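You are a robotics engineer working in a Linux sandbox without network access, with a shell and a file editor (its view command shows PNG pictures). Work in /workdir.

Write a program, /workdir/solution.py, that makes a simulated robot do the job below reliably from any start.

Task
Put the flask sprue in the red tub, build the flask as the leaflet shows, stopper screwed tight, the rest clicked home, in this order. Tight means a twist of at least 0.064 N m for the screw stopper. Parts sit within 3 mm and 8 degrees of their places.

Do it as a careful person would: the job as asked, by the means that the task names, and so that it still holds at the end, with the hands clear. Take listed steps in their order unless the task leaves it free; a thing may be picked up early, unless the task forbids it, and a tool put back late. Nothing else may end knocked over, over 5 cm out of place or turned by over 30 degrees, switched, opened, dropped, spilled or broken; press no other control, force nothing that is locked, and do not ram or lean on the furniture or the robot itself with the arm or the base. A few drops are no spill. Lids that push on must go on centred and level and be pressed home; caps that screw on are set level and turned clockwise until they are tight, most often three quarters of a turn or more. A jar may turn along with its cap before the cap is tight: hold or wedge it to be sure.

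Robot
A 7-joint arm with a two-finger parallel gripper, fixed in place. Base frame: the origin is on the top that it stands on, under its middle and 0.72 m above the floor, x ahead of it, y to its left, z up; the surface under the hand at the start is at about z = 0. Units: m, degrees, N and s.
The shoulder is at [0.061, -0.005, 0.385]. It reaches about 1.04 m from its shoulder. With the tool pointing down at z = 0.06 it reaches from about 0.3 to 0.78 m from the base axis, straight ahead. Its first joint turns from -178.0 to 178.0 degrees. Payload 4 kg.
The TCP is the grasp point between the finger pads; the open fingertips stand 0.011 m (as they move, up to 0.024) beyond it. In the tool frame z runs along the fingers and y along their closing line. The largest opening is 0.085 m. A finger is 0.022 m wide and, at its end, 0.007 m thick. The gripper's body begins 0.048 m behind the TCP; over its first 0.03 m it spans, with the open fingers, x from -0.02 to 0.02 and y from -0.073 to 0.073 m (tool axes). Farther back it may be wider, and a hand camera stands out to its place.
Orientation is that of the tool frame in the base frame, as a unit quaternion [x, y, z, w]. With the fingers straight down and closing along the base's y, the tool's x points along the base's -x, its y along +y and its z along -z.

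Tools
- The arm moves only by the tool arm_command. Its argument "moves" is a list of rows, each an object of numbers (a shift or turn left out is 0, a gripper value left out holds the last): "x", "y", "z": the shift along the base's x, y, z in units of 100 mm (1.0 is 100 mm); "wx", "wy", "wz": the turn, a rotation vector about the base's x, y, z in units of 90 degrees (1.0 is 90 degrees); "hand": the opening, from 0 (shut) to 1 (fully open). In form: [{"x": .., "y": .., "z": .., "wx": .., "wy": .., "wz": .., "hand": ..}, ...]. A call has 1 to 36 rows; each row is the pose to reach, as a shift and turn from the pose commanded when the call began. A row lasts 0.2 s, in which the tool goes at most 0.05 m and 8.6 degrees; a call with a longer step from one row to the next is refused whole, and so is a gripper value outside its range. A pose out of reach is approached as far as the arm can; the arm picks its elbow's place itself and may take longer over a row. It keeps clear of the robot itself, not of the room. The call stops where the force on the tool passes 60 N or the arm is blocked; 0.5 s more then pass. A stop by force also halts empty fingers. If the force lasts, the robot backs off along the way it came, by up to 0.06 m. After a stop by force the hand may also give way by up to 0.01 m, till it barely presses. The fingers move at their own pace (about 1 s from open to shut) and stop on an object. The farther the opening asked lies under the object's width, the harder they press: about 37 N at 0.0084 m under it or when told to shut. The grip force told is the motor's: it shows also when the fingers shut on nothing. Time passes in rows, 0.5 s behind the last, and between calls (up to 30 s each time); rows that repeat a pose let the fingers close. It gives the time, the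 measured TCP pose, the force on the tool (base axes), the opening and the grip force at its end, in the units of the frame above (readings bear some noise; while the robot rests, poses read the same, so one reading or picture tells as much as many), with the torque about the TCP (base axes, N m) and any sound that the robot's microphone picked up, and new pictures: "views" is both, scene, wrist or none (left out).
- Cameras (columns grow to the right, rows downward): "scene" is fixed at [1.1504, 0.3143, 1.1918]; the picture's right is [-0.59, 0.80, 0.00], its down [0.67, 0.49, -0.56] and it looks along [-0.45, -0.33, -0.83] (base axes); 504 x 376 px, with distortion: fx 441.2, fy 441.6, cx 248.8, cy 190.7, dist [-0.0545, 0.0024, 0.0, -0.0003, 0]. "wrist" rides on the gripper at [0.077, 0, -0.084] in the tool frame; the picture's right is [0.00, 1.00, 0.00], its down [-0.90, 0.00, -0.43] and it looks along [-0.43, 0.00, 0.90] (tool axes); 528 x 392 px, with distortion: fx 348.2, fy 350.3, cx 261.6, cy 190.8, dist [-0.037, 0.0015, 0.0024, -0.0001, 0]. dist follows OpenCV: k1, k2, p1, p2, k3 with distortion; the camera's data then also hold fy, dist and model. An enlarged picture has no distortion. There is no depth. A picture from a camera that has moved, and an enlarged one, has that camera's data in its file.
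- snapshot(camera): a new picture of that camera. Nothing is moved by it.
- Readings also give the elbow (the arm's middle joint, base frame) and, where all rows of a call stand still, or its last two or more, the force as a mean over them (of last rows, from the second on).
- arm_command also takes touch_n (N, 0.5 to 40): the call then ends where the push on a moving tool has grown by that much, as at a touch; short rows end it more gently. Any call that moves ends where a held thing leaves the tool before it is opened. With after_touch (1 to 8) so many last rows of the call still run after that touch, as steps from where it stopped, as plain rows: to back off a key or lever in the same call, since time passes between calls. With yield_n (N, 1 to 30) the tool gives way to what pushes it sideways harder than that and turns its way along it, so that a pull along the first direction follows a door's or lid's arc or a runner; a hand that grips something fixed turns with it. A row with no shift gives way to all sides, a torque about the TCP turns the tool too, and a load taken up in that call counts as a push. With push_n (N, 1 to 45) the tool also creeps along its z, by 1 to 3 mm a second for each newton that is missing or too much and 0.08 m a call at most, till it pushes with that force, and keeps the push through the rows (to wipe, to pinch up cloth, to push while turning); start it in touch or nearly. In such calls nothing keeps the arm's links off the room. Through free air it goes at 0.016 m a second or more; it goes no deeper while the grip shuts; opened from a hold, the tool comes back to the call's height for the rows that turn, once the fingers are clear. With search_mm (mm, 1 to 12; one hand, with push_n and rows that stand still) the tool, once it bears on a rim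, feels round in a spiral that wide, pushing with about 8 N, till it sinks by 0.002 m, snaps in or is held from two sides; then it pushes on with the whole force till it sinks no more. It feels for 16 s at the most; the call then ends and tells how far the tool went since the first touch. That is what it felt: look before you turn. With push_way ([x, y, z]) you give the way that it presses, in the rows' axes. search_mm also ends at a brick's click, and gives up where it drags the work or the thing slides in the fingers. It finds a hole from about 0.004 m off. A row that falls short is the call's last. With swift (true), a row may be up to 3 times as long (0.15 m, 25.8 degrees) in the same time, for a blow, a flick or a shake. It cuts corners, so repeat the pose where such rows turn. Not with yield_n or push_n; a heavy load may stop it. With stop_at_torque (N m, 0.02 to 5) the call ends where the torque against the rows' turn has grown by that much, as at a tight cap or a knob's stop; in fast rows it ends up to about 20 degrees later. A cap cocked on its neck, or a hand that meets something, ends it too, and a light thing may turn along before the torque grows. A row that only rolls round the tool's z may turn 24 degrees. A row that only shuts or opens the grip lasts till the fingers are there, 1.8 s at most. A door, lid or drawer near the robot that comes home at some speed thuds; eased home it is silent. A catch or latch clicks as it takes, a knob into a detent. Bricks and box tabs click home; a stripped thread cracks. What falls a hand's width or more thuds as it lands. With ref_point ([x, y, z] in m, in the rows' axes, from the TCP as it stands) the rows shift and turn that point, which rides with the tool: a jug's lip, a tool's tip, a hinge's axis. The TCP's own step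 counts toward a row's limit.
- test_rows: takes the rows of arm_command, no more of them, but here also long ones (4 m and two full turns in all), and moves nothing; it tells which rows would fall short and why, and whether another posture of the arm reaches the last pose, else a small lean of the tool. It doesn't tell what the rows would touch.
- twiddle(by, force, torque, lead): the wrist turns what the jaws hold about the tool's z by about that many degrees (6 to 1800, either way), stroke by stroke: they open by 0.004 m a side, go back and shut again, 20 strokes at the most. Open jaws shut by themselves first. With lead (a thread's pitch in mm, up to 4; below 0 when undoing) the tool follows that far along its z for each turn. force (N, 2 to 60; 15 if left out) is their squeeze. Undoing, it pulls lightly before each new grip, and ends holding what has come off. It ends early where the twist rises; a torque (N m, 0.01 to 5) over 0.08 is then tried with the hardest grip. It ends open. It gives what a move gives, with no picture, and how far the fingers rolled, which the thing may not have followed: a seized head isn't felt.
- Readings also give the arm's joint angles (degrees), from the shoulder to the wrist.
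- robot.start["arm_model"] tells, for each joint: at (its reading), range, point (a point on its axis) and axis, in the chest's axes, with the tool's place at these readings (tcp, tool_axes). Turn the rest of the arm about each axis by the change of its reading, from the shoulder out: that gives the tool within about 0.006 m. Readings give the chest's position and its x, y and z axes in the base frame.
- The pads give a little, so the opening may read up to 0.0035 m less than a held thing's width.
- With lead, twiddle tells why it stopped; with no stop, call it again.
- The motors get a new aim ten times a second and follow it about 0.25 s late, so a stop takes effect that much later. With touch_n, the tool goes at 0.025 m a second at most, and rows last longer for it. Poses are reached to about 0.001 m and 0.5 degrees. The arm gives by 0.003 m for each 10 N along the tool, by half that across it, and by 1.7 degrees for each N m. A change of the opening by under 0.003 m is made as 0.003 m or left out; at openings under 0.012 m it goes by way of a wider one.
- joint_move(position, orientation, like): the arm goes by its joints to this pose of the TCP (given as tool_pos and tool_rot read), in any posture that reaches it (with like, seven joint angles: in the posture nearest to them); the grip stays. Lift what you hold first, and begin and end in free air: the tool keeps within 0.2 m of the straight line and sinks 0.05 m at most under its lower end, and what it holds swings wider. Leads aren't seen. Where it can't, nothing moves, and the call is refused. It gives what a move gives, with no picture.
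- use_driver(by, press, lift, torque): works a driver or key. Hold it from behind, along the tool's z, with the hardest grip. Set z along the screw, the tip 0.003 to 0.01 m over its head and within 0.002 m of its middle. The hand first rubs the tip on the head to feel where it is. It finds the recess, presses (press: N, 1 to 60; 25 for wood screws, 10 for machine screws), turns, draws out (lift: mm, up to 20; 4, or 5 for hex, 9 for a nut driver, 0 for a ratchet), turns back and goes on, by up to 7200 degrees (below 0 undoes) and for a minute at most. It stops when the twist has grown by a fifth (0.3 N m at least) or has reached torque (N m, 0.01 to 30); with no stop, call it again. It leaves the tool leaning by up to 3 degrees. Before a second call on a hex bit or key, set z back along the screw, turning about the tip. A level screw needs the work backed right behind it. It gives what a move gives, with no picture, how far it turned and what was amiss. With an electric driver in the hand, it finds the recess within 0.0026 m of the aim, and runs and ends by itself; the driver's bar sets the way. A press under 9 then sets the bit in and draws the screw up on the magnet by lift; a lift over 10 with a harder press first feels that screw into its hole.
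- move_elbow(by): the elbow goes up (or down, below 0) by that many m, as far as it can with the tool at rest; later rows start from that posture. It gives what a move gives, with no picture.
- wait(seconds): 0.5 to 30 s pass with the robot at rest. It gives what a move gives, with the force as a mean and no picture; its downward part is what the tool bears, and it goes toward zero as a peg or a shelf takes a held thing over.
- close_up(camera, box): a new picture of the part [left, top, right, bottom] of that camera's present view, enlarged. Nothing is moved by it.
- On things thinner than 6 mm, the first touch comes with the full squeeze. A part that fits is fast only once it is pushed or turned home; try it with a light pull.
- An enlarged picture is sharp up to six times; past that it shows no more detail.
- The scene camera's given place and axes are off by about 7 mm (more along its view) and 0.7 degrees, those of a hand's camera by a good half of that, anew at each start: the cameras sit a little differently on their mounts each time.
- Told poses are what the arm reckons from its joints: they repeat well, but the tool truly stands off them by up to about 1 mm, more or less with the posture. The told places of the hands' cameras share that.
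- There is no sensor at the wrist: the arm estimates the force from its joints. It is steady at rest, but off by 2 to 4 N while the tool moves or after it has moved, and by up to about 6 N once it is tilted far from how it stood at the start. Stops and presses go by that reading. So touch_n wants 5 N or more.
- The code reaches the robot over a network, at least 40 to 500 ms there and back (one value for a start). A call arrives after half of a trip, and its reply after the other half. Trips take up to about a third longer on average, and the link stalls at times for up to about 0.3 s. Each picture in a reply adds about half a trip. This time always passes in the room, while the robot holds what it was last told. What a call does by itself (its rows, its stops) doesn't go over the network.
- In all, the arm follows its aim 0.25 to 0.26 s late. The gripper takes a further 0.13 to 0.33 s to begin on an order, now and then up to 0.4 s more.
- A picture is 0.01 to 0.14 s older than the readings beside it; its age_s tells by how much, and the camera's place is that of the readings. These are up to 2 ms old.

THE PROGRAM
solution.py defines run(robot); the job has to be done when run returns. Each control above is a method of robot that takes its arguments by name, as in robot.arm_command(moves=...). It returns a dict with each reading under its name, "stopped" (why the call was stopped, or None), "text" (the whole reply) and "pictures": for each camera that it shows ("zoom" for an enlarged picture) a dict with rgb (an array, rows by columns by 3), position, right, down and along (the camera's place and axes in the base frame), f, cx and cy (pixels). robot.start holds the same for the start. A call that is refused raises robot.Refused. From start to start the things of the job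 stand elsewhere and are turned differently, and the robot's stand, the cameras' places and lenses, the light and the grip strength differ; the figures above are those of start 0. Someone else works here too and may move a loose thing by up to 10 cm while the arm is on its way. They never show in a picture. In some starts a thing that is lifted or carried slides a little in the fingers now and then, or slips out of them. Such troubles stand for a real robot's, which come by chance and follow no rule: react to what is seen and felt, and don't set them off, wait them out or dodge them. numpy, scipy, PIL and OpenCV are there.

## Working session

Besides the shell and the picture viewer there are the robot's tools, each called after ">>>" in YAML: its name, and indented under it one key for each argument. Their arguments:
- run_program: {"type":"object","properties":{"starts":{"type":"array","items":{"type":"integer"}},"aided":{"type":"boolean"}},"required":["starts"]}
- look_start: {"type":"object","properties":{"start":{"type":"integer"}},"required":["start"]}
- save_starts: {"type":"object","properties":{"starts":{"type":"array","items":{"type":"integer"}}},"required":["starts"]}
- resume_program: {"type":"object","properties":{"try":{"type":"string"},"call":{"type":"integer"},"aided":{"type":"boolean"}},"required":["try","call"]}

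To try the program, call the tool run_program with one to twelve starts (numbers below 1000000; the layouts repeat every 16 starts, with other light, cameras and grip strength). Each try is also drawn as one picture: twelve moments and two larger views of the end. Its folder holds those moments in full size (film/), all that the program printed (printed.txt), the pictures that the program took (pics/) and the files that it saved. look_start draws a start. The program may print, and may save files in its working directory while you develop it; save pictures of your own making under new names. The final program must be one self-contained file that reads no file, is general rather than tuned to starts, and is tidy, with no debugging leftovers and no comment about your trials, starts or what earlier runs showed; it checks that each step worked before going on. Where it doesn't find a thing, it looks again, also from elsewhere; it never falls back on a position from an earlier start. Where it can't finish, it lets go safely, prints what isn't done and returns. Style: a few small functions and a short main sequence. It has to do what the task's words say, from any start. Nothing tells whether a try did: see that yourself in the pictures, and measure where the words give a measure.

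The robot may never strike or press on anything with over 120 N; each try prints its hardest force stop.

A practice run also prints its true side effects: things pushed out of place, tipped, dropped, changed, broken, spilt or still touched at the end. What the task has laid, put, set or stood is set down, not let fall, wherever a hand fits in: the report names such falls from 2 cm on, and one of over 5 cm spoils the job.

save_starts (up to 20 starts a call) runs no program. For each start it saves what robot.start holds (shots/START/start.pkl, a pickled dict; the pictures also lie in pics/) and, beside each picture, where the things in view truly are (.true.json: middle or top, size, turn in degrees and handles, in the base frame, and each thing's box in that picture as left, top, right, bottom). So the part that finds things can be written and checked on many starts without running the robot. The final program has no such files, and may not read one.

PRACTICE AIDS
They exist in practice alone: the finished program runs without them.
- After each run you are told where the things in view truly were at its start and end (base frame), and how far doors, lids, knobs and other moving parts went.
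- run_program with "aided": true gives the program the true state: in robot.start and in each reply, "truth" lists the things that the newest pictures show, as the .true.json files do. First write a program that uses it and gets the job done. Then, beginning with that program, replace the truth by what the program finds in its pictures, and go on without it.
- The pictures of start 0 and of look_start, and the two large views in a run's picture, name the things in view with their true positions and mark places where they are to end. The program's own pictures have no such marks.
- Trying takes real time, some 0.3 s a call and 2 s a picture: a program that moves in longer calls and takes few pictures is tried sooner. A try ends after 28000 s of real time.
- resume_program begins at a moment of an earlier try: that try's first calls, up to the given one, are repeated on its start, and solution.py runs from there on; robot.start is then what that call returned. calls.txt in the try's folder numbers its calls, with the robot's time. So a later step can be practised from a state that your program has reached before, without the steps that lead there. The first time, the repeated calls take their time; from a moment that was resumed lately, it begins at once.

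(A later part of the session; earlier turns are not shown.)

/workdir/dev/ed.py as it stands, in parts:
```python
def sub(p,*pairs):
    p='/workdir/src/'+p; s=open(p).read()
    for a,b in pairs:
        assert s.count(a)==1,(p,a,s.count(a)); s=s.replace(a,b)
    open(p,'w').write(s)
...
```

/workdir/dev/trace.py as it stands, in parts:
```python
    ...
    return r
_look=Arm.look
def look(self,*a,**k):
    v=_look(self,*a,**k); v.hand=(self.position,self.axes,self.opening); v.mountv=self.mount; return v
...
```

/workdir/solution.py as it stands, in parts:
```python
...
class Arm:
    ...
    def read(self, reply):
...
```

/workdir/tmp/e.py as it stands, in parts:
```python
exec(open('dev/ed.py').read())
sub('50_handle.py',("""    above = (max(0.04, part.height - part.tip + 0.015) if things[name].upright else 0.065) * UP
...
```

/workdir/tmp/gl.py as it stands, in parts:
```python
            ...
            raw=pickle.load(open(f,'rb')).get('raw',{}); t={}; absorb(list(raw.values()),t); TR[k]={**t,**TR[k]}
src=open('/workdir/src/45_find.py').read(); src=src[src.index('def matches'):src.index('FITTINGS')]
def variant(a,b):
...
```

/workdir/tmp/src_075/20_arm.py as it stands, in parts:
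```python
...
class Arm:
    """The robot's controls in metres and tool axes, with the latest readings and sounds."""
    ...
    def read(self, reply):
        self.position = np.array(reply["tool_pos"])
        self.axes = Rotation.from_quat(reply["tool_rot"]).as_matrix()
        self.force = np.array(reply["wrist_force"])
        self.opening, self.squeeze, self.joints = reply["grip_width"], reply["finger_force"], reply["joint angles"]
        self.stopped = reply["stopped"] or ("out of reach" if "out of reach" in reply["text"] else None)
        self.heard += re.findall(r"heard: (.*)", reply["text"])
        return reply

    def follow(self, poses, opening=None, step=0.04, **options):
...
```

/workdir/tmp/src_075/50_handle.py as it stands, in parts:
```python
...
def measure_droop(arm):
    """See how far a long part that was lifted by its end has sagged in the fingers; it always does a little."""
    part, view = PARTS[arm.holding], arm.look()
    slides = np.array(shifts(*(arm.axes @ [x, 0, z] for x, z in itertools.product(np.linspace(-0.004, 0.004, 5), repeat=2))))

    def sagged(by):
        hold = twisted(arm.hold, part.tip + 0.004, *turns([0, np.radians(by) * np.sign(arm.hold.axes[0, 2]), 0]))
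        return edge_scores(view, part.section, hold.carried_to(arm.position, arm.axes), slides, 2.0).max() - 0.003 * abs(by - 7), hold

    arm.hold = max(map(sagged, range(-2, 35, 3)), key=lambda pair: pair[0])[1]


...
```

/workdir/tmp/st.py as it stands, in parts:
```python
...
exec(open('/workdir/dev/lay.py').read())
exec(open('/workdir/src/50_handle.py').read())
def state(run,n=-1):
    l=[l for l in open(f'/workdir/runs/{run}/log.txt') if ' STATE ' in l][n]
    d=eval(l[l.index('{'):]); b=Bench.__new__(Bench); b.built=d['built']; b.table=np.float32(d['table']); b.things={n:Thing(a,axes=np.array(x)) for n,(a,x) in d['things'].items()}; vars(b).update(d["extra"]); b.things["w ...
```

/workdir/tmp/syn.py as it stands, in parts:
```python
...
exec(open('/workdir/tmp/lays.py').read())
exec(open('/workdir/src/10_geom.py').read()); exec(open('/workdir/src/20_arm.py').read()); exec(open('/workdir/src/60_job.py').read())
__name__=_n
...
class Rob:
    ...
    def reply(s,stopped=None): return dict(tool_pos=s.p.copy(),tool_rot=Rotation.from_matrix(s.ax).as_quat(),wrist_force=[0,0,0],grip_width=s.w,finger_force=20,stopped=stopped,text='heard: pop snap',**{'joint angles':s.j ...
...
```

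>>> run_program:
  starts: [156,172,188,204,220,165,181,162,163,169,171,174]
  aided: true

```text
start 156: the program ran to its end; ended at 120 s after 74 calls; force stops 0; side effects: none; picture: runs/076_start156/film.png
truly, at the start (base frame, m): flask sprue middle [0.322, 0.45, 0.048], turned 151.0 degrees; red tub top [0.126, 0.234, 0.004], turned 139.0 degrees; flask foot middle [0.281, 0.606, 0.01], turned -128.0 degrees; liner cushion middle [0.494, 0.514, 0.01], turned -51.0 degrees; steel liner middle [0.455, 0.632, 0.085], turned 34.0 degrees; rubber collar middle [0.495, 0.77, 0.005], turned -33.0 degrees; tea strainer middle [0.538, 0.565, 0.019], turned -99.0 degrees; stopper spring middle [0.315, 0.522, 0.01], turned -107.0 degrees; inner cup middle [0.176, 0.437, 0.015], turned -130.0 degrees; small flask shell middle [0.251, 0.354, 0.04], turned 151.0 degrees; neck gasket middle [0.407, 0.364, 0.004], turned -76.0 degrees; screw stopper middle [0.241, 0.491, 0.013], turned -64.0 degrees; pouring button middle [0.1, 0.476, 0.008], turned 39.0 degrees; flask cup middle [0.037, 0.343, 0.026], turned -155.0 degrees; red tub middle [0.126, 0.234, 0.023], turned 139.0 degrees
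truly, at the end (base frame, m): flask sprue middle [0.322, 0.45, 0.048], turned 151.0 degrees; red tub top [0.126, 0.234, 0.004], turned 139.0 degrees; flask foot middle [0.281, 0.606, 0.01], turned -128.0 degrees; liner cushion middle [0.494, 0.514, 0.01], turned -51.0 degrees; steel liner middle [0.455, 0.632, 0.085], turned 34.0 degrees; rubber collar middle [0.495, 0.77, 0.005], turned -33.0 degrees; tea strainer middle [0.538, 0.565, 0.019], turned -99.0 degrees; stopper spring middle [0.315, 0.522, 0.01], turned -107.0 degrees; inner cup middle [0.176, 0.437, 0.015], turned -130.0 degrees; small flask shell middle [0.251, 0.354, 0.04], turned 151.0 degrees; neck gasket middle [0.407, 0.364, 0.004], turned -76.0 degrees; screw stopper middle [0.241, 0.491, 0.013], turned -64.0 degrees; pouring button middle [0.1, 0.476, 0.008], turned 39.0 degrees; flask cup middle [0.037, 0.343, 0.026], turned -155.0 degrees; leaflet middle [0.582, 0.311, 0.133], turned -130.0 degrees

start 172: the program ran to its end; ended at 155 s after 85 calls; force stops 0; side effects: none; picture: runs/076_start172/film.png
truly, at the start (base frame, m): flask sprue middle [0.322, 0.45, 0.048], turned 151.0 degrees; red tub top [0.126, 0.234, 0.004], turned 139.0 degrees; flask foot middle [0.281, 0.606, 0.01], turned -128.0 degrees; liner cushion middle [0.494, 0.514, 0.01], turned -51.0 degrees; steel liner middle [0.455, 0.632, 0.085], turned 34.0 degrees; rubber collar middle [0.495, 0.77, 0.005], turned -33.0 degrees; tea strainer middle [0.538, 0.565, 0.019], turned -99.0 degrees; stopper spring middle [0.315, 0.522, 0.01], turned -107.0 degrees; inner cup middle [0.176, 0.437, 0.015], turned -130.0 degrees; small flask shell middle [0.251, 0.354, 0.04], turned 151.0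 degrees; neck gasket middle [0.407, 0.364, 0.004], turned -76.0 degrees; screw stopper middle [0.241, 0.491, 0.013], turned -64.0 degrees; pouring button middle [0.1, 0.476, 0.008], turned 39.0 degrees; flask cup middle [0.037, 0.343, 0.026], turned -155.0 degrees; leaflet middle [0.582, 0.311, 0.133], turned -130.0 degrees; red tub middle [0.126, 0.234, 0.023], turned 139.0 degrees
truly, at the end (base frame, m): flask sprue middle [0.322, 0.45, 0.048], turned 151.0 degrees; red tub top [0.126, 0.234, 0.004], turned 139.0 degrees; flask foot middle [0.281, 0.606, 0.01], turned -128.0 degrees; liner cushion middle [0.494, 0.514, 0.01], turned -51.0 degrees; steel liner middle [0.455, 0.632, 0.085], turned 34.0 degrees; rubber collar middle [0.495, 0.77, 0.005], turned -33.0 degrees; tea strainer middle [0.538, 0.565, 0.019], turned -99.0 degrees; stopper spring middle [0.315, 0.522, 0.01], turned -107.0 degrees; inner cup middle [0.176, 0.437, 0.015], turned -130.0 degrees; small flask shell middle [0.251, 0.354, 0.04], turned 151.0 degrees; neck gasket middle [0.407, 0.364, 0.004], turned -76.0 degrees; screw stopper middle [0.241, 0.491, 0.013], turned -64.0 degrees; pouring button middle [0.1, 0.476, 0.008], turned 39.0 degrees; flask cup middle [0.037, 0.343, 0.026], turned -155.0 degrees; leaflet middle [0.582, 0.311, 0.133], turned -130.0 degrees

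start 188: the program ran to its end; ended at 118 s after 73 calls; force stops 0; side effects: none; picture: runs/076_start188/film.png
truly, at the start (base frame, m): flask sprue middle [0.322, 0.45, 0.048], turned 151.0 degrees; red tub top [0.126, 0.234, 0.004], turned 139.0 degrees; flask foot middle [0.281, 0.606, 0.01], turned -128.0 degrees; liner cushion middle [0.494, 0.514, 0.01], turned -51.0 degrees; steel liner middle [0.455, 0.631, 0.085], turned 34.0 degrees; rubber collar middle [0.495, 0.77, 0.005], turned -33.0 degrees; tea strainer middle [0.538, 0.565, 0.019], turned -99.0 degrees; stopper spring middle [0.315, 0.522, 0.01], turned -107.0 degrees; inner cup middle [0.176, 0.437, 0.015], turned -130.0 degrees; small flask shell middle [0.251, 0.354, 0.04], turned 151.0 degrees; neck gasket middle [0.407, 0.363, 0.004], turned -76.0 degrees; screw stopper middle [0.241, 0.491, 0.013], turned -64.0 degrees; pouring button middle [0.1, 0.476, 0.008], turned 39.0 degrees; flask cup middle [0.037, 0.343, 0.026], turned -155.0 degrees; red tub middle [0.126, 0.234, 0.023], turned 139.0 degrees
truly, at the end (base frame, m): flask sprue middle [0.322, 0.45, 0.048], turned 151.0 degrees; red tub top [0.126, 0.234, 0.004], turned 139.0 degrees; flask foot middle [0.281, 0.606, 0.01], turned -128.0 degrees; liner cushion middle [0.494, 0.514, 0.01], turned -51.0 degrees; steel liner middle [0.455, 0.631, 0.085], turned 34.0 degrees; rubber collar middle [0.495, 0.77, 0.005], turned -33.0 degrees; tea strainer middle [0.538, 0.565, 0.019], turned -99.0 degrees; stopper spring middle [0.315, 0.522, 0.01], turned -107.0 degrees; inner cup middle [0.176, 0.437, 0.015], turned -130.0 degrees; small flask shell middle [0.251, 0.354, 0.04], turned 151.0 degrees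; neck gasket middle [0.407, 0.363, 0.004], turned -76.0 degrees; screw stopper middle [0.241, 0.491, 0.013], turned -64.0 degrees; pouring button middle [0.1, 0.476, 0.008], turned 39.0 degrees; flask cup middle [0.037, 0.343, 0.026], turned -155.0 degrees; red tub middle [0.126, 0.234, 0.023], turned 139.0 degrees

start 204: the program ran to its end; ended at 107 s after 77 calls; force stops 0; side effects: none; picture: runs/076_start204/film.png
truly, at the start (base frame, m): flask sprue middle [0.322, 0.45, 0.048], turned 151.0 degrees; red tub top [0.126, 0.234, 0.004], turned 139.0 degrees; flask foot middle [0.281, 0.606, 0.01], turned -128.0 degrees; liner cushion middle [0.494, 0.514, 0.01], turned -51.0 degrees; steel liner middle [0.455, 0.632, 0.085], turned 34.0 degrees; rubber collar middle [0.495, 0.77, 0.005], turned -33.0 degrees; tea strainer middle [0.538, 0.565, 0.019], turned -99.0 degrees; stopper spring middle [0.315, 0.522, 0.01], turned -107.0 degrees; inner cup middle [0.176, 0.437, 0.015], turned -130.0 degrees; small flask shell middle [0.251, 0.354, 0.04], turned 151.0 degrees; neck gasket middle [0.407, 0.364, 0.004], turned -76.0 degrees; screw stopper middle [0.241, 0.491, 0.013], turned -64.0 degrees; pouring button middle [0.1, 0.476, 0.008], turned 39.0 degrees; flask cup middle [0.037, 0.343, 0.026], turned -155.0 degrees; leaflet middle [0.582, 0.311, 0.133], turned -130.0 degrees; red tub middle [0.126, 0.234, 0.023], turned 139.0 degrees
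truly, at the end (base frame, m): flask sprue middle [0.322, 0.45, 0.048], turned 151.0 degrees; red tub top [0.126, 0.234, 0.004], turned 139.0 degrees; flask foot middle [0.281, 0.606, 0.01], turned -128.0 degrees; liner cushion middle [0.494, 0.514, 0.01], turned -51.0 degrees; steel liner middle [0.455, 0.632, 0.085], turned 34.0 degrees; rubber collar middle [0.495, 0.77, 0.005], turned -33.0 degrees; tea strainer middle [0.538, 0.565, 0.019], turned -99.0 degrees; stopper spring middle [0.315, 0.522, 0.01], turned -107.0 degrees; inner cup middle [0.176, 0.437, 0.015], turned -130.0 degrees; small flask shell middle [0.251, 0.354, 0.04], turned 151.0 degrees; neck gasket middle [0.407, 0.364, 0.004], turned -76.0 degrees; screw stopper middle [0.241, 0.491, 0.013], turned -64.0 degrees; pouring button middle [0.1, 0.476, 0.008], turned 39.0 degrees; flask cup middle [0.037, 0.343, 0.026], turned -155.0 degrees; leaflet middle [0.582, 0.311, 0.133], turned -130.0 degrees

start 220: the program ran to its end; ended at 123 s after 78 calls; force stops 0; side effects: none; picture: runs/076_start220/film.png
truly, at the start (base frame, m): flask sprue middle [0.322, 0.45, 0.048], turned 151.0 degrees; red tub top [0.126, 0.234, 0.004], turned 139.0 degrees; flask foot middle [0.281, 0.606, 0.01], turned -128.0 degrees; liner cushion middle [0.494, 0.514, 0.01], turned -51.0 degrees; steel liner middle [0.455, 0.632, 0.085], turned 34.0 degrees; rubber collar middle [0.495, 0.77, 0.005], turned -33.0 degrees; tea strainer middle [0.538, 0.565, 0.019], turned -99.0 degrees; stopper spring middle [0.315, 0.522, 0.01], turned -107.0 degrees; inner cup middle [0.176, 0.437, 0.015], turned -130.0 degrees; small flask shell middle [0.251, 0.354, 0.04], turned 151.0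 degrees; neck gasket middle [0.407, 0.364, 0.004], turned -76.0 degrees; screw stopper middle [0.241, 0.491, 0.013], turned -64.0 degrees; pouring button middle [0.1, 0.476, 0.008], turned 39.0 degrees; flask cup middle [0.037, 0.343, 0.026], turned -155.0 degrees; leaflet middle [0.582, 0.311, 0.133], turned -130.0 degrees
truly, at the end (base frame, m): flask sprue middle [0.322, 0.45, 0.048], turned 151.0 degrees; red tub top [0.126, 0.234, 0.004], turned 139.0 degrees; flask foot middle [0.281, 0.606, 0.01], turned -128.0 degrees; liner cushion middle [0.494, 0.514, 0.01], turned -51.0 degrees; steel liner middle [0.455, 0.632, 0.085], turned 34.0 degrees; rubber collar middle [0.495, 0.77, 0.005], turned -33.0 degrees; tea strainer middle [0.538, 0.565, 0.019], turned -99.0 degrees; stopper spring middle [0.315, 0.522, 0.01], turned -107.0 degrees; inner cup middle [0.176, 0.437, 0.015], turned -130.0 degrees; small flask shell middle [0.251, 0.354, 0.04], turned 151.0 degrees; neck gasket middle [0.407, 0.364, 0.004], turned -76.0 degrees; screw stopper middle [0.241, 0.491, 0.013], turned -64.0 degrees; pouring button middle [0.1, 0.476, 0.008], turned 39.0 degrees; flask cup middle [0.037, 0.343, 0.026], turned -155.0 degrees; leaflet middle [0.582, 0.311, 0.133], turned -130.0 degrees

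start 165: the program ran to its end; ended at 165 s after 91 calls; force stops 0; side effects: none; picture: runs/076_start165/film.png
truly, at the start (base frame, m): flask sprue middle [0.438, -0.198, 0.048], turned -20.0 degrees; red tub top [0.717, -0.096, 0.004], turned -178.0 degrees; flask foot middle [0.196, -0.291, 0.01], turned 131.0 degrees; liner cushion middle [0.086, -0.156, 0.01], turned -134.0 degrees; steel liner middle [0.202, -0.044, 0.085], turned -32.0 degrees; rubber collar middle [0.014, -0.242, 0.005], turned -103.0 degrees; tea strainer middle [0.055, -0.327, 0.019], turned -20.0 degrees; stopper spring middle [0.379, -0.321, 0.01], turned 143.0 degrees; inner cup middle [0.534, -0.252, 0.015], turned -26.0 degrees; small flask shell middle [0.494, -0.093, 0.04], turned -20.0 degrees; neck gasket middle [0.312, -0.291, 0.004], turned 29.0 degrees; screw stopper middle [0.745, -0.271, 0.013], turned 119.0 degrees; pouring button middle [0.592, -0.053, 0.008], turned 19.0 degrees; flask cup middle [0.629, -0.298, 0.026], turned 113.0 degrees
truly, at the end (base frame, m): flask sprue middle [0.438, -0.198, 0.048], turned -20.0 degrees; red tub top [0.717, -0.096, 0.004], turned -178.0 degrees; flask foot middle [0.196, -0.291, 0.01], turned 131.0 degrees; liner cushion middle [0.086, -0.156, 0.01], turned -134.0 degrees; steel liner middle [0.202, -0.044, 0.085], turned -32.0 degrees; rubber collar middle [0.014, -0.242, 0.005], turned -103.0 degrees; tea strainer middle [0.055, -0.327, 0.019], turned -20.0 degrees; stopper spring middle [0.379, -0.321, 0.01], turned 143.0 degrees; inner cup middle [0.534, -0.252, 0.015], turned -26.0 degrees; small flask shell middle [0.494, -0.093, 0.04], turned -20.0 degrees; neck gasket middle [0.312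, -0.291, 0.004], turned 29.0 degrees; screw stopper middle [0.745, -0.271, 0.013], turned 119.0 degrees; pouring button middle [0.592, -0.053, 0.008], turned 19.0 degrees; flask cup middle [0.629, -0.298, 0.026], turned 113.0 degrees; leaflet middle [0.389, 0.15, 0.133], turned 3.0 degrees

start 181: the program ran to its end; ended at 147 s after 86 calls; force stops 0; side effects: none; picture: runs/076_start181/film.png
truly, at the start (base frame, m): flask sprue middle [0.438, -0.199, 0.048], turned -20.0 degrees; red tub top [0.717, -0.096, 0.004], turned -178.0 degrees; flask foot middle [0.196, -0.291, 0.01], turned 131.0 degrees; liner cushion middle [0.086, -0.156, 0.01], turned -134.0 degrees; steel liner middle [0.202, -0.044, 0.085], turned -32.0 degrees; rubber collar middle [0.014, -0.242, 0.005], turned -103.0 degrees; tea strainer middle [0.055, -0.327, 0.019], turned -20.0 degrees; stopper spring middle [0.379, -0.321, 0.01], turned 143.0 degrees; inner cup middle [0.534, -0.252, 0.015], turned -26.0 degrees; small flask shell middle [0.494, -0.093, 0.04], turned -20.0 degrees; neck gasket middle [0.312, -0.291, 0.004], turned 29.0 degrees; screw stopper middle [0.745, -0.271, 0.013], turned 119.0 degrees; pouring button middle [0.592, -0.053, 0.008], turned 19.0 degrees; flask cup middle [0.629, -0.298, 0.026], turned 113.0 degrees; red tub middle [0.717, -0.096, 0.023], turned -178.0 degrees; leaflet middle [0.389, 0.15, 0.133], turned 3.0 degrees
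truly, at the end (base frame, m): flask sprue middle [0.438, -0.199, 0.048], turned -20.0 degrees; red tub top [0.717, -0.096, 0.004], turned -178.0 degrees; flask foot middle [0.196, -0.291, 0.01], turned 131.0 degrees; liner cushion middle [0.086, -0.156, 0.01], turned -134.0 degrees; steel liner middle [0.202, -0.044, 0.085], turned -32.0 degrees; rubber collar middle [0.014, -0.242, 0.005], turned -103.0 degrees; tea strainer middle [0.055, -0.327, 0.019], turned -20.0 degrees; stopper spring middle [0.379, -0.321, 0.01], turned 143.0 degrees; inner cup middle [0.534, -0.252, 0.015], turned -26.0 degrees; small flask shell middle [0.494, -0.093, 0.04], turned -20.0 degrees; neck gasket middle [0.312, -0.291, 0.004], turned 29.0 degrees; screw stopper middle [0.745, -0.271, 0.013], turned 119.0 degrees; pouring button middle [0.592, -0.053, 0.008], turned 19.0 degrees; flask cup middle [0.629, -0.298, 0.026], turned 113.0 degrees

start 162: the program ran to its end; ended at 112 s after 71 calls; force stops 0; side effects: none; picture: runs/076_start162/film.png
truly, at the start (base frame, m): flask sprue middle [0.402, 0.233, 0.048], turned 86.0 degrees; flask foot middle [0.696, 0.41, 0.01], turned -130.0 degrees; liner cushion middle [0.855, 0.263, 0.01], turned 67.0 degrees; steel liner middle [0.685, 0.201, 0.085], turned 163.0 degrees; rubber collar middle [0.85, 0.395, 0.005], turned -7.0 degrees; tea strainer middle [0.545, 0.429, 0.019], turned 93.0 degrees; stopper spring middle [0.414, 0.192, 0.01], turned 80.0 degrees; inner cup middle [0.466, 0.382, 0.015], turned -161.0 degrees; small flask shell middle [0.285, 0.256, 0.04], turned 86.0 degrees; neck gasket middle [0.208, 0.433, 0.004], turned -173.0 degrees; screw stopper middle [0.231, 0.36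, 0.013], turned -25.0 degrees; pouring button middle [0.479, 0.474, 0.008], turned 164.0 degrees; flask cup middle [0.37, 0.36, 0.026], turned -97.0 degrees; red tub middle [0.086, 0.329, 0.023], turned -155.0 degrees
truly, at the end (base frame, m): flask sprue middle [0.402, 0.233, 0.048], turned 86.0 degrees; flask foot middle [0.696, 0.41, 0.01], turned -130.0 degrees; liner cushion middle [0.855, 0.263, 0.01], turned 67.0 degrees; steel liner middle [0.685, 0.201, 0.085], turned 163.0 degrees; rubber collar middle [0.85, 0.395, 0.005], turned -7.0 degrees; tea strainer middle [0.545, 0.429, 0.019], turned 93.0 degrees; stopper spring middle [0.414, 0.192, 0.01], turned 80.0 degrees; inner cup middle [0.466, 0.382, 0.015], turned -161.0 degrees; small flask shell middle [0.285, 0.256, 0.04], turned 86.0 degrees; neck gasket middle [0.208, 0.433, 0.004], turned -173.0 degrees; screw stopper middle [0.231, 0.36, 0.013], turned -25.0 degrees; pouring button middle [0.479, 0.474, 0.008], turned 164.0 degrees; flask cup middle [0.37, 0.36, 0.026], turned -97.0 degrees; leaflet middle [0.53, 0.015, 0.133], turned 180.0 degrees

start 163: the program ran to its end; ended at 97 s after 74 calls; force stops 0; side effects: none; picture: runs/076_start163/film.png
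truly, at the start (base frame, m): flask sprue middle [0.315, 0.23, 0.216], turned 165.0 degrees; red tub top [0.122, 0.333, 0.004], turned -172.0 degrees; flask foot middle [0.889, 0.233, 0.01], turned -28.0 degrees; liner cushion middle [0.612, 0.166, 0.01], turned -38.0 degrees; steel liner middle [0.665, 0.277, 0.085], turned 26.0 degrees; rubber collar middle [0.761, 0.139, 0.005], turned 116.0 degrees; tea strainer middle [0.752, 0.385, 0.019], turned -53.0 degrees; inner cup middle [0.425, 0.472, 0.015], turned 139.0 degrees; small flask shell middle [0.298, 0.234, 0.098], turned 165.0 degrees; neck gasket middle [0.2, 0.507, 0.004], turned 56.0 degrees; screw stopper middle [0.091, 0.483, 0.013], turned 146.0 degrees; pouring button middle [0.41, 0.163, 0.008], turned -16.0 degrees; flask cup middle [0.269, 0.387, 0.026], turned 94.0 degrees; leaflet middle [0.453, 0.011, 0.133], turned -178.0 degrees
truly, at the end (base frame, m): flask sprue middle [0.315, 0.23, 0.216], turned 165.0 degrees; red tub top [0.122, 0.333, 0.004], turned -172.0 degrees; flask foot middle [0.889, 0.233, 0.01], turned -28.0 degrees; liner cushion middle [0.612, 0.166, 0.01], turned -38.0 degrees; steel liner middle [0.665, 0.277, 0.085], turned 26.0 degrees; rubber collar middle [0.761, 0.139, 0.005], turned 116.0 degrees; tea strainer middle [0.752, 0.385, 0.019], turned -53.0 degrees; inner cup middle [0.425, 0.472, 0.015], turned 139.0 degrees; small flask shell middle [0.298, 0.234, 0.098], turned 165.0 degrees; neck gasket middle [0.2, 0.507, 0.004], turned 56.0 degrees; screw stopper middle [0.091, 0.483, 0.013], turned 146.0 degrees; pouring button middle [0.41, 0.163, 0.008], turned -16.0 degrees; flask cup middle [0.269, 0.387, 0.026], turned 94.0 degrees

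start 169: the program ran to its end; ended at 151 s after 88 calls; force stops 0; side effects: none; picture: runs/076_start169/film.png
truly, at the start (base frame, m): flask sprue middle [0.267, -0.417, 0.048], turned 77.0 degrees; red tub top [0.014, -0.283, 0.004], turned -149.0 degrees; flask foot middle [0.559, -0.534, 0.01], turned 159.0 degrees; liner cushion middle [0.631, -0.686, 0.01], turned -135.0 degrees; steel liner middle [0.371, -0.676, 0.085], turned -137.0 degrees; rubber collar middle [0.454, -0.738, 0.005], turned -61.0 degrees; tea strainer middle [0.411, -0.439, 0.019], turned 94.0 degrees; stopper spring middle [0.353, -0.401, 0.01], turned 93.0 degrees; inner cup middle [0.418, -0.576, 0.015], turned 86.0 degrees; small flask shell middle [0.155, -0.374, 0.04], turned 77.0 degrees; neck gasket middle [0.263, -0.396, 0.004], turned -37.0 degrees; screw stopper middle [0.242, -0.613, 0.013], turned 10.0 degrees; pouring button middle [0.349, -0.271, 0.008], turned 108.0 degrees; flask cup middle [0.236, -0.232, 0.026], turned -67.0 degrees; leaflet middle [0.109, -0.694, 0.133], turned 136.0 degrees
truly, at the end (base frame, m): flask sprue middle [0.267, -0.417, 0.048], turned 77.0 degrees; flask foot middle [0.559, -0.534, 0.01], turned 159.0 degrees; liner cushion middle [0.631, -0.686, 0.01], turned -135.0 degrees; steel liner middle [0.371, -0.676, 0.085], turned -137.0 degrees; rubber collar middle [0.454, -0.738, 0.005], turned -61.0 degrees; tea strainer middle [0.411, -0.439, 0.019], turned 94.0 degrees; stopper spring middle [0.353, -0.401, 0.01], turned 93.0 degrees; inner cup middle [0.418, -0.576, 0.015], turned 86.0 degrees; small flask shell middle [0.155, -0.374, 0.04], turned 77.0 degrees; neck gasket middle [0.263, -0.396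, 0.004], turned -37.0 degrees; screw stopper middle [0.242, -0.613, 0.013], turned 10.0 degrees; pouring button middle [0.349, -0.271, 0.008], turned 108.0 degrees; flask cup middle [0.236, -0.232, 0.026], turned -67.0 degrees; red tub middle [0.014, -0.283, 0.023], turned -149.0 degrees; leaflet middle [0.109, -0.694, 0.133], turned 136.0 degrees

start 171: the program ran to its end; ended at 121 s after 72 calls; force stops 0; side effects: none; picture: runs/076_start171/film.png
truly, at the start (base frame, m): flask sprue middle [0.159, -0.425, 0.216], turned 114.0 degrees; red tub top [0.054, -0.229, 0.004], turned 149.0 degrees; flask foot middle [0.546, -0.505, 0.01], turned -62.0 degrees; liner cushion middle [0.277, -0.454, 0.01], turned -21.0 degrees; steel liner middle [0.679, -0.594, 0.085], turned -150.0 degrees; rubber collar middle [0.446, -0.637, 0.005], turned -5.0 degrees; tea strainer middle [0.553, -0.703, 0.019], turned -128.0 degrees; stopper spring middle [0.412, -0.398, 0.01], turned -150.0 degrees; inner cup middle [0.414, -0.482, 0.015], turned -59.0 degrees; small flask shell middle [0.151, -0.409, 0.098], turned 114.0 degrees; neck gasket middle [0.347, -0.375, 0.004], turned 51.0 degrees; screw stopper middle [0.234, -0.596, 0.013], turned -97.0 degrees; pouring button middle [0.37, -0.316, 0.008], turned -95.0 degrees; flask cup middle [0.274, -0.259, 0.026], turned -85.0 degrees; leaflet middle [0.056, -0.629, 0.133], turned 137.0 degrees; red tub middle [0.054, -0.229, 0.023], turned 149.0 degrees
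truly, at the end (base frame, m): flask sprue middle [0.159, -0.425, 0.216], turned 114.0 degrees; red tub top [0.054, -0.229, 0.004], turned 149.0 degrees; flask foot middle [0.546, -0.505, 0.01], turned -62.0 degrees; liner cushion middle [0.277, -0.454, 0.01], turned -21.0 degrees; steel liner middle [0.679, -0.594, 0.085], turned -150.0 degrees; rubber collar middle [0.446, -0.637, 0.005], turned -5.0 degrees; tea strainer middle [0.553, -0.703, 0.019], turned -128.0 degrees; stopper spring middle [0.412, -0.398, 0.01], turned -150.0 degrees; inner cup middle [0.414, -0.482, 0.015], turned -59.0 degrees; small flask shell middle [0.151, -0.409, 0.098], turned 114.0 degrees; neck gasket middle [0.347, -0.375, 0.004], turned 51.0 degrees; screw stopper middle [0.234, -0.596, 0.013], turned -97.0 degrees; pouring button middle [0.37, -0.316, 0.008], turned -95.0 degrees; flask cup middle [0.274, -0.259, 0.026], turned -85.0 degrees

start 174: the program ran to its end; ended at 137 s after 78 calls; force stops 0; side effects: none; picture: runs/076_start174/film.png
truly, at the start (base frame, m): flask sprue middle [0.391, 0.331, 0.048], turned -175.0 degrees; red tub top [0.225, 0.253, 0.004], turned 176.0 degrees; flask foot middle [0.735, 0.391, 0.01], turned -123.0 degrees; liner cushion middle [0.557, 0.354, 0.01], turned 143.0 degrees; steel liner middle [0.892, 0.376, 0.085], turned 126.0 degrees; rubber collar middle [0.683, 0.159, 0.005], turned 163.0 degrees; tea strainer middle [0.704, 0.269, 0.019], turned -112.0 degrees; stopper spring middle [0.711, 0.485, 0.01], turned -89.0 degrees; inner cup middle [0.321, 0.394, 0.015], turned -62.0 degrees; small flask shell middle [0.386, 0.211, 0.04], turned -175.0 degrees; neck gasket middle [0.422, 0.37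, 0.004], turned 159.0 degrees; screw stopper middle [0.608, 0.447, 0.013], turned 52.0 degrees; pouring button middle [0.368, 0.458, 0.008], turned 91.0 degrees; flask cup middle [0.193, 0.423, 0.026], turned 81.0 degrees; leaflet middle [0.595, -0.005, 0.133], turned -179.0 degrees; red tub middle [0.225, 0.253, 0.023], turned 176.0 degrees
truly, at the end (base frame, m): flask sprue middle [0.391, 0.331, 0.048], turned -175.0 degrees; red tub top [0.225, 0.253, 0.004], turned 176.0 degrees; flask foot middle [0.735, 0.391, 0.01], turned -123.0 degrees; liner cushion middle [0.557, 0.354, 0.01], turned 143.0 degrees; steel liner middle [0.892, 0.376, 0.085], turned 126.0 degrees; rubber collar middle [0.683, 0.159, 0.005], turned 163.0 degrees; tea strainer middle [0.704, 0.269, 0.019], turned -112.0 degrees; stopper spring middle [0.711, 0.485, 0.01], turned -89.0 degrees; inner cup middle [0.321, 0.394, 0.015], turned -62.0 degrees; small flask shell middle [0.386, 0.211, 0.04], turned -175.0 degrees; neck gasket middle [0.422, 0.37, 0.004], turned 159.0 degrees; screw stopper middle [0.608, 0.447, 0.013], turned 52.0 degrees; pouring button middle [0.368, 0.458, 0.008], turned 91.0 degrees; flask cup middle [0.193, 0.423, 0.026], turned 81.0 degrees; red tub middle [0.225, 0.253, 0.023], turned 176.0 degrees
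```

```bash
cd /workdir; grep -H "TROUBLE\|calibrated\|found#.*1[048] views\|next:\|REFUSED\|stopped\|MISSING" runs/076_*/log.txt | sed 's/runs\/076_start//; s/\/log.txt//' | cut -c1-230
```

```text
156: 61  100    calibrated (379.7 470.4 0.0)y45 -> (380.9 467.5 0.0)y45 45.3 (0.4 2.2 -6.9 -1.6 4.7 -5.9)
156: 74  120    found#1 10 views; shell(216.5 263.1 48.0)y61t90.0s1.19 spring(315.4 526.4 0.0)y0s1.26
162: 39   63    calibrated (502.7 257.9 0.0)y87 -> (500.9 259.7 0.0)y-0 -0.1 (-2.6 -0.4 -0.6 0.6 -1.1 -3.3)
162: 71  112    found#1 10 views; shell(188.5 248.3 48.0)y-4t90.0s1.26
163: 43   59    calibrated (494.8 257.8 0.0)y87 -> (499.6 259.6 0.0)y-0 -0.4 (1.8 -3.7 -5.0 -3.1 -5.6 2.8)
163: 74   96    found#1 10 views; foot(886.0 232.8 0.0)y0s0.87 shell(315.4 227.9 0.0)y61s0.92
165: 42   65    calibrated (345.3 -117.0 0.0)y87 -> (349.9 -109.9 0.0)y90 89.9 (-5.8 -4.0 5.0 -0.4 -4.5 -4.9)
165: 74  110    found#1 10 views; liner(204.4 -42.1 0.0)y0s0.69 strainer(54.6 -326.7 0.0)y0s0.78 shell(514.7 3.9 48.0)y-111t90.0s1.14
165: 83  150    REFUSED joint_move it found no way there; nothing moved [-85   7   8 113  -1  60   2] [-54 -10   0 129   0  62  -7] (177.2 -158.7 339.0)
165: 84  153    REFUSED joint_move it found no way there; nothing moved [-92 -11 -31 128  -6  63   4] [-54 -15 -16 131  -3  64  -5] (203.8 -101.9 342.2)
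169: 41   60    calibrated (334.1 -521.0 0.0)y45 -> (326.5 -523.1 0.0)y45 45.2 (2.4 -2.4 -2.1 -8.7 5.3 7.7)
169: 78  109    found#1 10 views; strainer(412.1 -438.8 0.0)y0s0.75 shell(58.4 -366.8 48.0)y-13t90.0s1.08 gasket(265.9 -395.2 0.0)y0s0.63
171: 63  106    calibrated (300.2 -506.4 0.0)y48 -> (326.0 -523.0 0.0)y45 45.1 (-4.1 1.8 -3.9 -0.6 -2.4 -3.5)
171: 72  120    found#1 10 views; shell(158.1 -426.5 0.0)y61s0.81 spring(416.5 -397.6 0.0)y0s1.24
172: 72  132    calibrated (377.1 461.4 0.0)y45 -> (382.0 467.1 0.0)y45 45.1 (-0.4 -4.9 -4.3 -0.9 2.8 1.6)
172: 85  154    found#1 10 views; shell(217.0 263.3 48.0)y61t90.0s1.19 spring(317.6 526.1 0.0)y0s1.30
174: 42   79    calibrated (608.0 263.7 0.0)y87 -> (599.7 260.4 0.0)y0 0.1 (0.9 6.4 -3.0 -5.2 0.9 -3.7)
174: 78  136    found#1 10 views; shell(409.2 117.2 48.0)y95t90.0s1.25
181: 43   65    calibrated (349.7 -107.6 0.0)y87 -> (349.7 -109.5 0.0)y0 0.3 (1.9 -0.8 -0.3 -0.8 3.3 -2.1)
181: 74  106    found#1 10 views; collar(14.5 -244.5 0.0)y0s0.75 strainer(72.4 -309.9 0.0)y0s0.68 shell(512.9 3.8 48.0)y-110t90.0s1.25 spring(382.7 -323.4 0.0)y0s1.53
188: 39   65    calibrated (390.1 476.3 0.0)y45 -> (381.6 467.7 0.0)y45 45.3 (-0.7 1.5 0.1 -16.8 -0.8 -3.2)
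188: 73  118    found#1 10 views; shell(217.2 263.5 48.0)y61t90.0s1.20
204: 54   78    calibrated (379.9 464.2 0.0)y45 -> (380.5 467.1 0.0)y45 45.0 (-1.0 -2.5 -12.3 0.5 -0.9 -12.1)
204: 77  107    found#1 10 views; cushion(491.6 516.0 0.0)y0s1.15 shell(214.6 263.7 48.0)y61t90.0s1.25 stopper(239.3 493.7 0.0)y0s1.22 inner cup(174.6 439.8 0.0)y0s1.24
220: 44   75    calibrated (378.2 470.4 0.0)y45 -> (382.7 466.9 0.0)y45 45.1 (2.0 -2.3 7.1 -0.9 3.3 -3.6)
220: 78  122    found#1 10 views; shell(217.3 262.6 48.0)y61t90.0s1.25
```

```bash
cd /workdir; grep -v "fit#\|STATE" runs/071_start125/log.txt | awk '$1>=470 && $1<=520' | cut -c1-250; tail -n +486 runs/071_start125/calls.txt | head -12; grep -v "fit#\|STATE" runs/071_start133/log.txt | awk '$1>=455 && $1<=470' | cut -c1-250
```

```text
475  914    find_handle [, ] (402.7 -176.4 0.0)y164 -> [165.7, 0.3118] |   TRUE(403.0 -177.2 0.5) y166.0 t0
475  914    measure_shell 0.195 -> None | (402.7 -176.4 0.0)y166  TRUE(403.0 -177.2 0.5) y166.0 t0
475  914 pick_up shell 240 0
480  928    locate shell (402.7 -176.4 0.0)y166 -> (402.8 -176.0 0.0)y166 |   TRUE(403.0 -177.2 0.5) y166.0 t0
484  934    locate shell (402.8 -176.0 0.0)y166 -> (402.8 -176.2 0.0)y166 |   TRUE(403.0 -177.2 0.5) y166.0 t0
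491  946    measure_hold -> None |  (597.8 -140.0 207.3)y-180 w50.8 sq44 TRUE(597.5 -140.7 207.5) y-179.0 t0
494  951    ~SLIDE shell arm_command by(tool) (5.5 34.0 151.9) by(base) (31.1 -12.1 -152.1) tilt 0 15 z125 w40.3 sq0
494  951       arm  (600.0 -139.8 388.6) F [-0.8, -0.1, 0.3] w40.3 heard: thud stopped in row 7: the held thing left the tool; the commanded pose is now the measured one
494  951    set_on shell (599.4 -139.9 14.0)y180 -> None |  (599.0 -138.7 179.9)y-180 w40.3 sq0 TRUE(630.4 -150.2 27.5) y-174.0 t15
495  952    ~SLIDE shell arm_command by(tool) (18.3 126.1 56.1) by(base) (118.0 -47.0 -57.0) tilt 15 96 z68 w66.0 sq0
495  952       arm  (600.0 -139.8 388.6) F [-0.9, -0.1, 0.4] w66.0 heard: thud
496  954    let_go -> None | (599.0 -138.7 179.9)y-180  TRUE(731.0 -199.0 68.0) y-100.0 t96
502  976       arm {'push_n': 26.0} (598.5 -139.2 181.5) F [-0.9, -1.1, 0.6] w41.8
503  978       arm {'push_n': 36.4} (598.1 -138.7 133.3) F [-0.4, -0.1, 0.0] w41.8
504  981       arm {'push_n': 42.0} (598.4 -139.2 86.2) F [-0.7, -0.1, 0.2] w41.8
506  984    press shell -> None |   TRUE(731.0 -199.0 68.0) y-100.0 t96
516 1006 !! TROUBLE in measure_part : the shell is not on the flask w84.9 sq0
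516 1006 recover
518 1009 survey
486 937.8 s arm_command
487 939.5 s arm_command
488 941.7 s arm_command
489 944.5 s joint_move
490 945.8 s arm_command
491 946.1 s close_up
492 947.8 s arm_command
493 948.9 s arm_command
494 951.0 s arm_command
495 952.2 s arm_command
496 953.9 s arm_command
497 955.2 s arm_command
455  731    find_handle [, ] (541.2 -147.6 0.0)y89 -> [86.81, 1.094] |   TRUE(542.4 -148.5 0.5) y88.0 t0
455  731    measure_shell 0.195 -> None | (541.2 -147.6 0.0)y87  TRUE(542.4 -148.5 0.5) y88.0 t0
455  731 pick_up shell 60 0
459  738    locate shell (541.2 -147.6 0.0)y87 -> (540.8 -147.6 0.0)y87 |   TRUE(542.4 -148.5 0.5) y88.0 t0
463  742    locate shell (540.8 -147.6 0.0)y87 -> (540.2 -147.5 0.0)y87 |   TRUE(542.4 -148.5 0.5) y88.0 t0
467  748    ~SLIDE shell arm_command by(tool) (-7.5 7.0 177.3) by(base) (11.0 2.3 -177.2) tilt 0 14 z103 w40.3 sq0
467  748       arm  (539.6 -147.1 391.6) F [-1.4, 0.0, -1.7] w40.3 stopped in row 5: the held thing left the tool; the commanded pose is now the measured one
467  748 !! TROUBLE in set_on : the arm was stopped on its way: stopped in row 5: the held thing left the tool; the commanded pose is now the measured one w40.3 sq0
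467  748 recover
469  750 survey
```

```bash
cd /workdir; python - <<'E'
exec(open('dev/ed.py').read())
sub('50_handle.py',("has sagged in the fingers; it always does a little.","has sagged in the fingers, with a slight sag as the likeliest."))
E
./build.sh; cat > tmp/unused.py <<'E'
import ast,collections,re
src=open('/workdir/solution.py').read(); t=ast.parse(src)
loads=collections.Counter(n.id for n in ast.walk(t) if isinstance(n,ast.Name) and isinstance(n.ctx,ast.Load))
attrs=collections.Counter(n.attr for n in ast.walk(t) if isinstance(n,ast.Attribute) and isinstance(n.ctx,ast.Load))
for n in ast.walk(t):
    if isinstance(n,(ast.FunctionDef,ast.ClassDef)) and not loads[n.name] and not attrs[n.name] and not n.name.startswith('__'): print('unused def',n.name)
    if isinstance(n,ast.Attribute) and isinstance(n.ctx,ast.Store) and not attrs[n.attr]: print('unused attr',n.attr)
    if isinstance(n,(ast.Import,ast.ImportFrom)):
        for a in n.names:
            if not loads[a.asname or a.name]: print('unused import',a.name)
    if isinstance(n,ast.FunctionDef):
        L={x.id for x in ast.walk(n) if isinstance(x,ast.Name) and isinstance(x.ctx,ast.Load)}
        S={x.id for x in ast.walk(n) if isinstance(x,ast.Name) and isinstance(x.ctx,ast.Store)}|{a.arg for a in n.args.args}
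        if S-L-{'_','self'}: print(n.name,'unused',S-L-{'_','self'})
for n in t.body:
    if isinstance(n,ast.Assign):
        for x in ast.walk(n.targets[0]):
            if isinstance(x,ast.Name) and not loads[x.id]: print('unused const',x.id)
F=[(n.end_lineno-n.lineno+1,n.name) for n in ast.walk(t) if isinstance(n,ast.FunctionDef)]
print(len(F),'functions; longest',sorted(F)[-8:]); print('longest lines',sorted(map(len,src.split('\n')))[-12:], sum(len(l)>130 for l in src.split('\n')))
print([i for i in range(len(src.split('\n'))) if False], re.findall(r'.*\n\n\n\n.*',src)[:3], re.findall(r'[^\n]\n# ----.*',src))
E
python tmp/unused.py; grep -n "#" solution.py | grep -v "# -----"
```

```text
unused def run
unused attr force
unused attr squeeze
145 functions; longest [(22, 'outline'), (22, 'travel'), (23, 'calibrate'), (23, 'pick_up'), (24, 'matches'), (24, 'sightings'), (27, 'pry_sprue'), (31, 'columns')]
longest lines [134, 134, 134, 136, 138, 139, 140, 141, 142, 143, 143, 145] 26
[] [] [')\n# ---------------------------------------------------------------- handling parts']
19:# Ranges of brightness, redness and blueness, counted from those of the table.
39:    width: float            # across the place where it is gripped
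40:    tip: float              # height of the fingertips in that grip
41:    entry: float = 0.0      # where it first meets the flask
42:    seat: float = 0.0       # where it is home
43:    release: float = 0.0    # where it is let go, if the fingers cannot follow it home
44:    aside: float = 0.0      # from its axis to the grip, if it is taken by its wall
45:    play: float = 0.014     # how much wider the hand opens round it
46:    snap: float = 0.0       # the push that clicks it home
47:    press: float = None     # the opening at which the fingertips bear on its top
48:    rests: tuple = (0,)     # the tilts in which it can come to rest after a fall
49:    leans: tuple = (45, 55, 35, 90, 105, 120)   # the angles from its axis at which the hand may take it when it lies
50:    rolls: tuple = (0,)                         # and how far round that axis from straight above
51:    skews: tuple = (20, 40, 60, 90)             # how far askew it may be grabbed when it lies, just to move it
52:    yaws: tuple = tuple(range(0, 360, 15))      # the ways round that the hand may take it when it stands
857:FLAT = {"fixture": ("black", "steel"), "foot": ("teal", "mint")}      # a fallen part of another colour can be seen on these
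```

```bash
cd /workdir; python - <<'E'
exec(open('dev/ed.py').read())
sub('20_arm.py',
("""        self.force = np.array(reply["wrist_force"])
        self.opening, self.squeeze, self.joints = reply["grip_width"], reply["finger_force"], reply["joint angles"]
""","""        self.opening, self.joints = reply["grip_width"], reply["joint angles"]
"""),
("""        self.heard += re.findall(r"heard: (.*)", reply["text"])
        return reply
""","""        self.heard += re.findall(r"heard: (.*)", reply["text"])
"""))
open('src/45_find.py','a').write('\n\n')
s=open('dev/trace.py').read()
s=s.replace("_look=Arm.look\n","_rd=Arm.read\ndef rd(self,r): self.squeeze=r['finger_force']; _rd(self,r)\nArm.read=rd\n_look=Arm.look\n")
open('dev/trace.py','w').write(s)
E
grep -n "\.read(" src/*.py; ./build.sh; python tmp/unused.py; tail -c 300 solution.py | cat -A | tail -5; awk 'length>132 {print FILENAME":"FNR": "length}' src/*.py
```

```text
src/20_arm.py:9:        self.read(robot.start)
src/20_arm.py:30:            self.read(self.robot.arm_command(moves=rows, **options))
src/20_arm.py:64:                self.read(self.robot.joint_move(position=position.tolist(), like=joints.tolist(),
src/60_job.py:256:        arm.read(arm.robot.twiddle(by=660, force=15, torque=0.075, lead=3))
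unused def run
145 functions; longest [(22, 'outline'), (22, 'travel'), (23, 'calibrate'), (23, 'pick_up'), (24, 'matches'), (24, 'sightings'), (27, 'pry_sprue'), (31, 'columns')]
longest lines [134, 134, 134, 136, 138, 139, 140, 141, 142, 143, 143, 145] 26
[] [] []
            else:$
                attempt(add_part, arm, bench, name)$
    except Exception as trouble:$
        print(f"Not finished: {trouble}. Not built in: {', '.join(bench.loose()) or 'nothing'}.")$
    arm.rise(0.08)$
src/00_head.py:84: 136
src/00_head.py:93: 133
src/30_plan.py:32: 141
src/30_plan.py:87: 143
src/30_plan.py:162: 143
src/40_see.py:116: 134
src/40_see.py:176: 134
src/45_find.py:103: 142
src/45_find.py:129: 139
src/45_find.py:144: 133
src/50_handle.py:55: 134
src/50_handle.py:70: 138
src/50_handle.py:145: 133
src/50_handle.py:170: 140
src/50_handle.py:182: 134
src/60_job.py:86: 145
```

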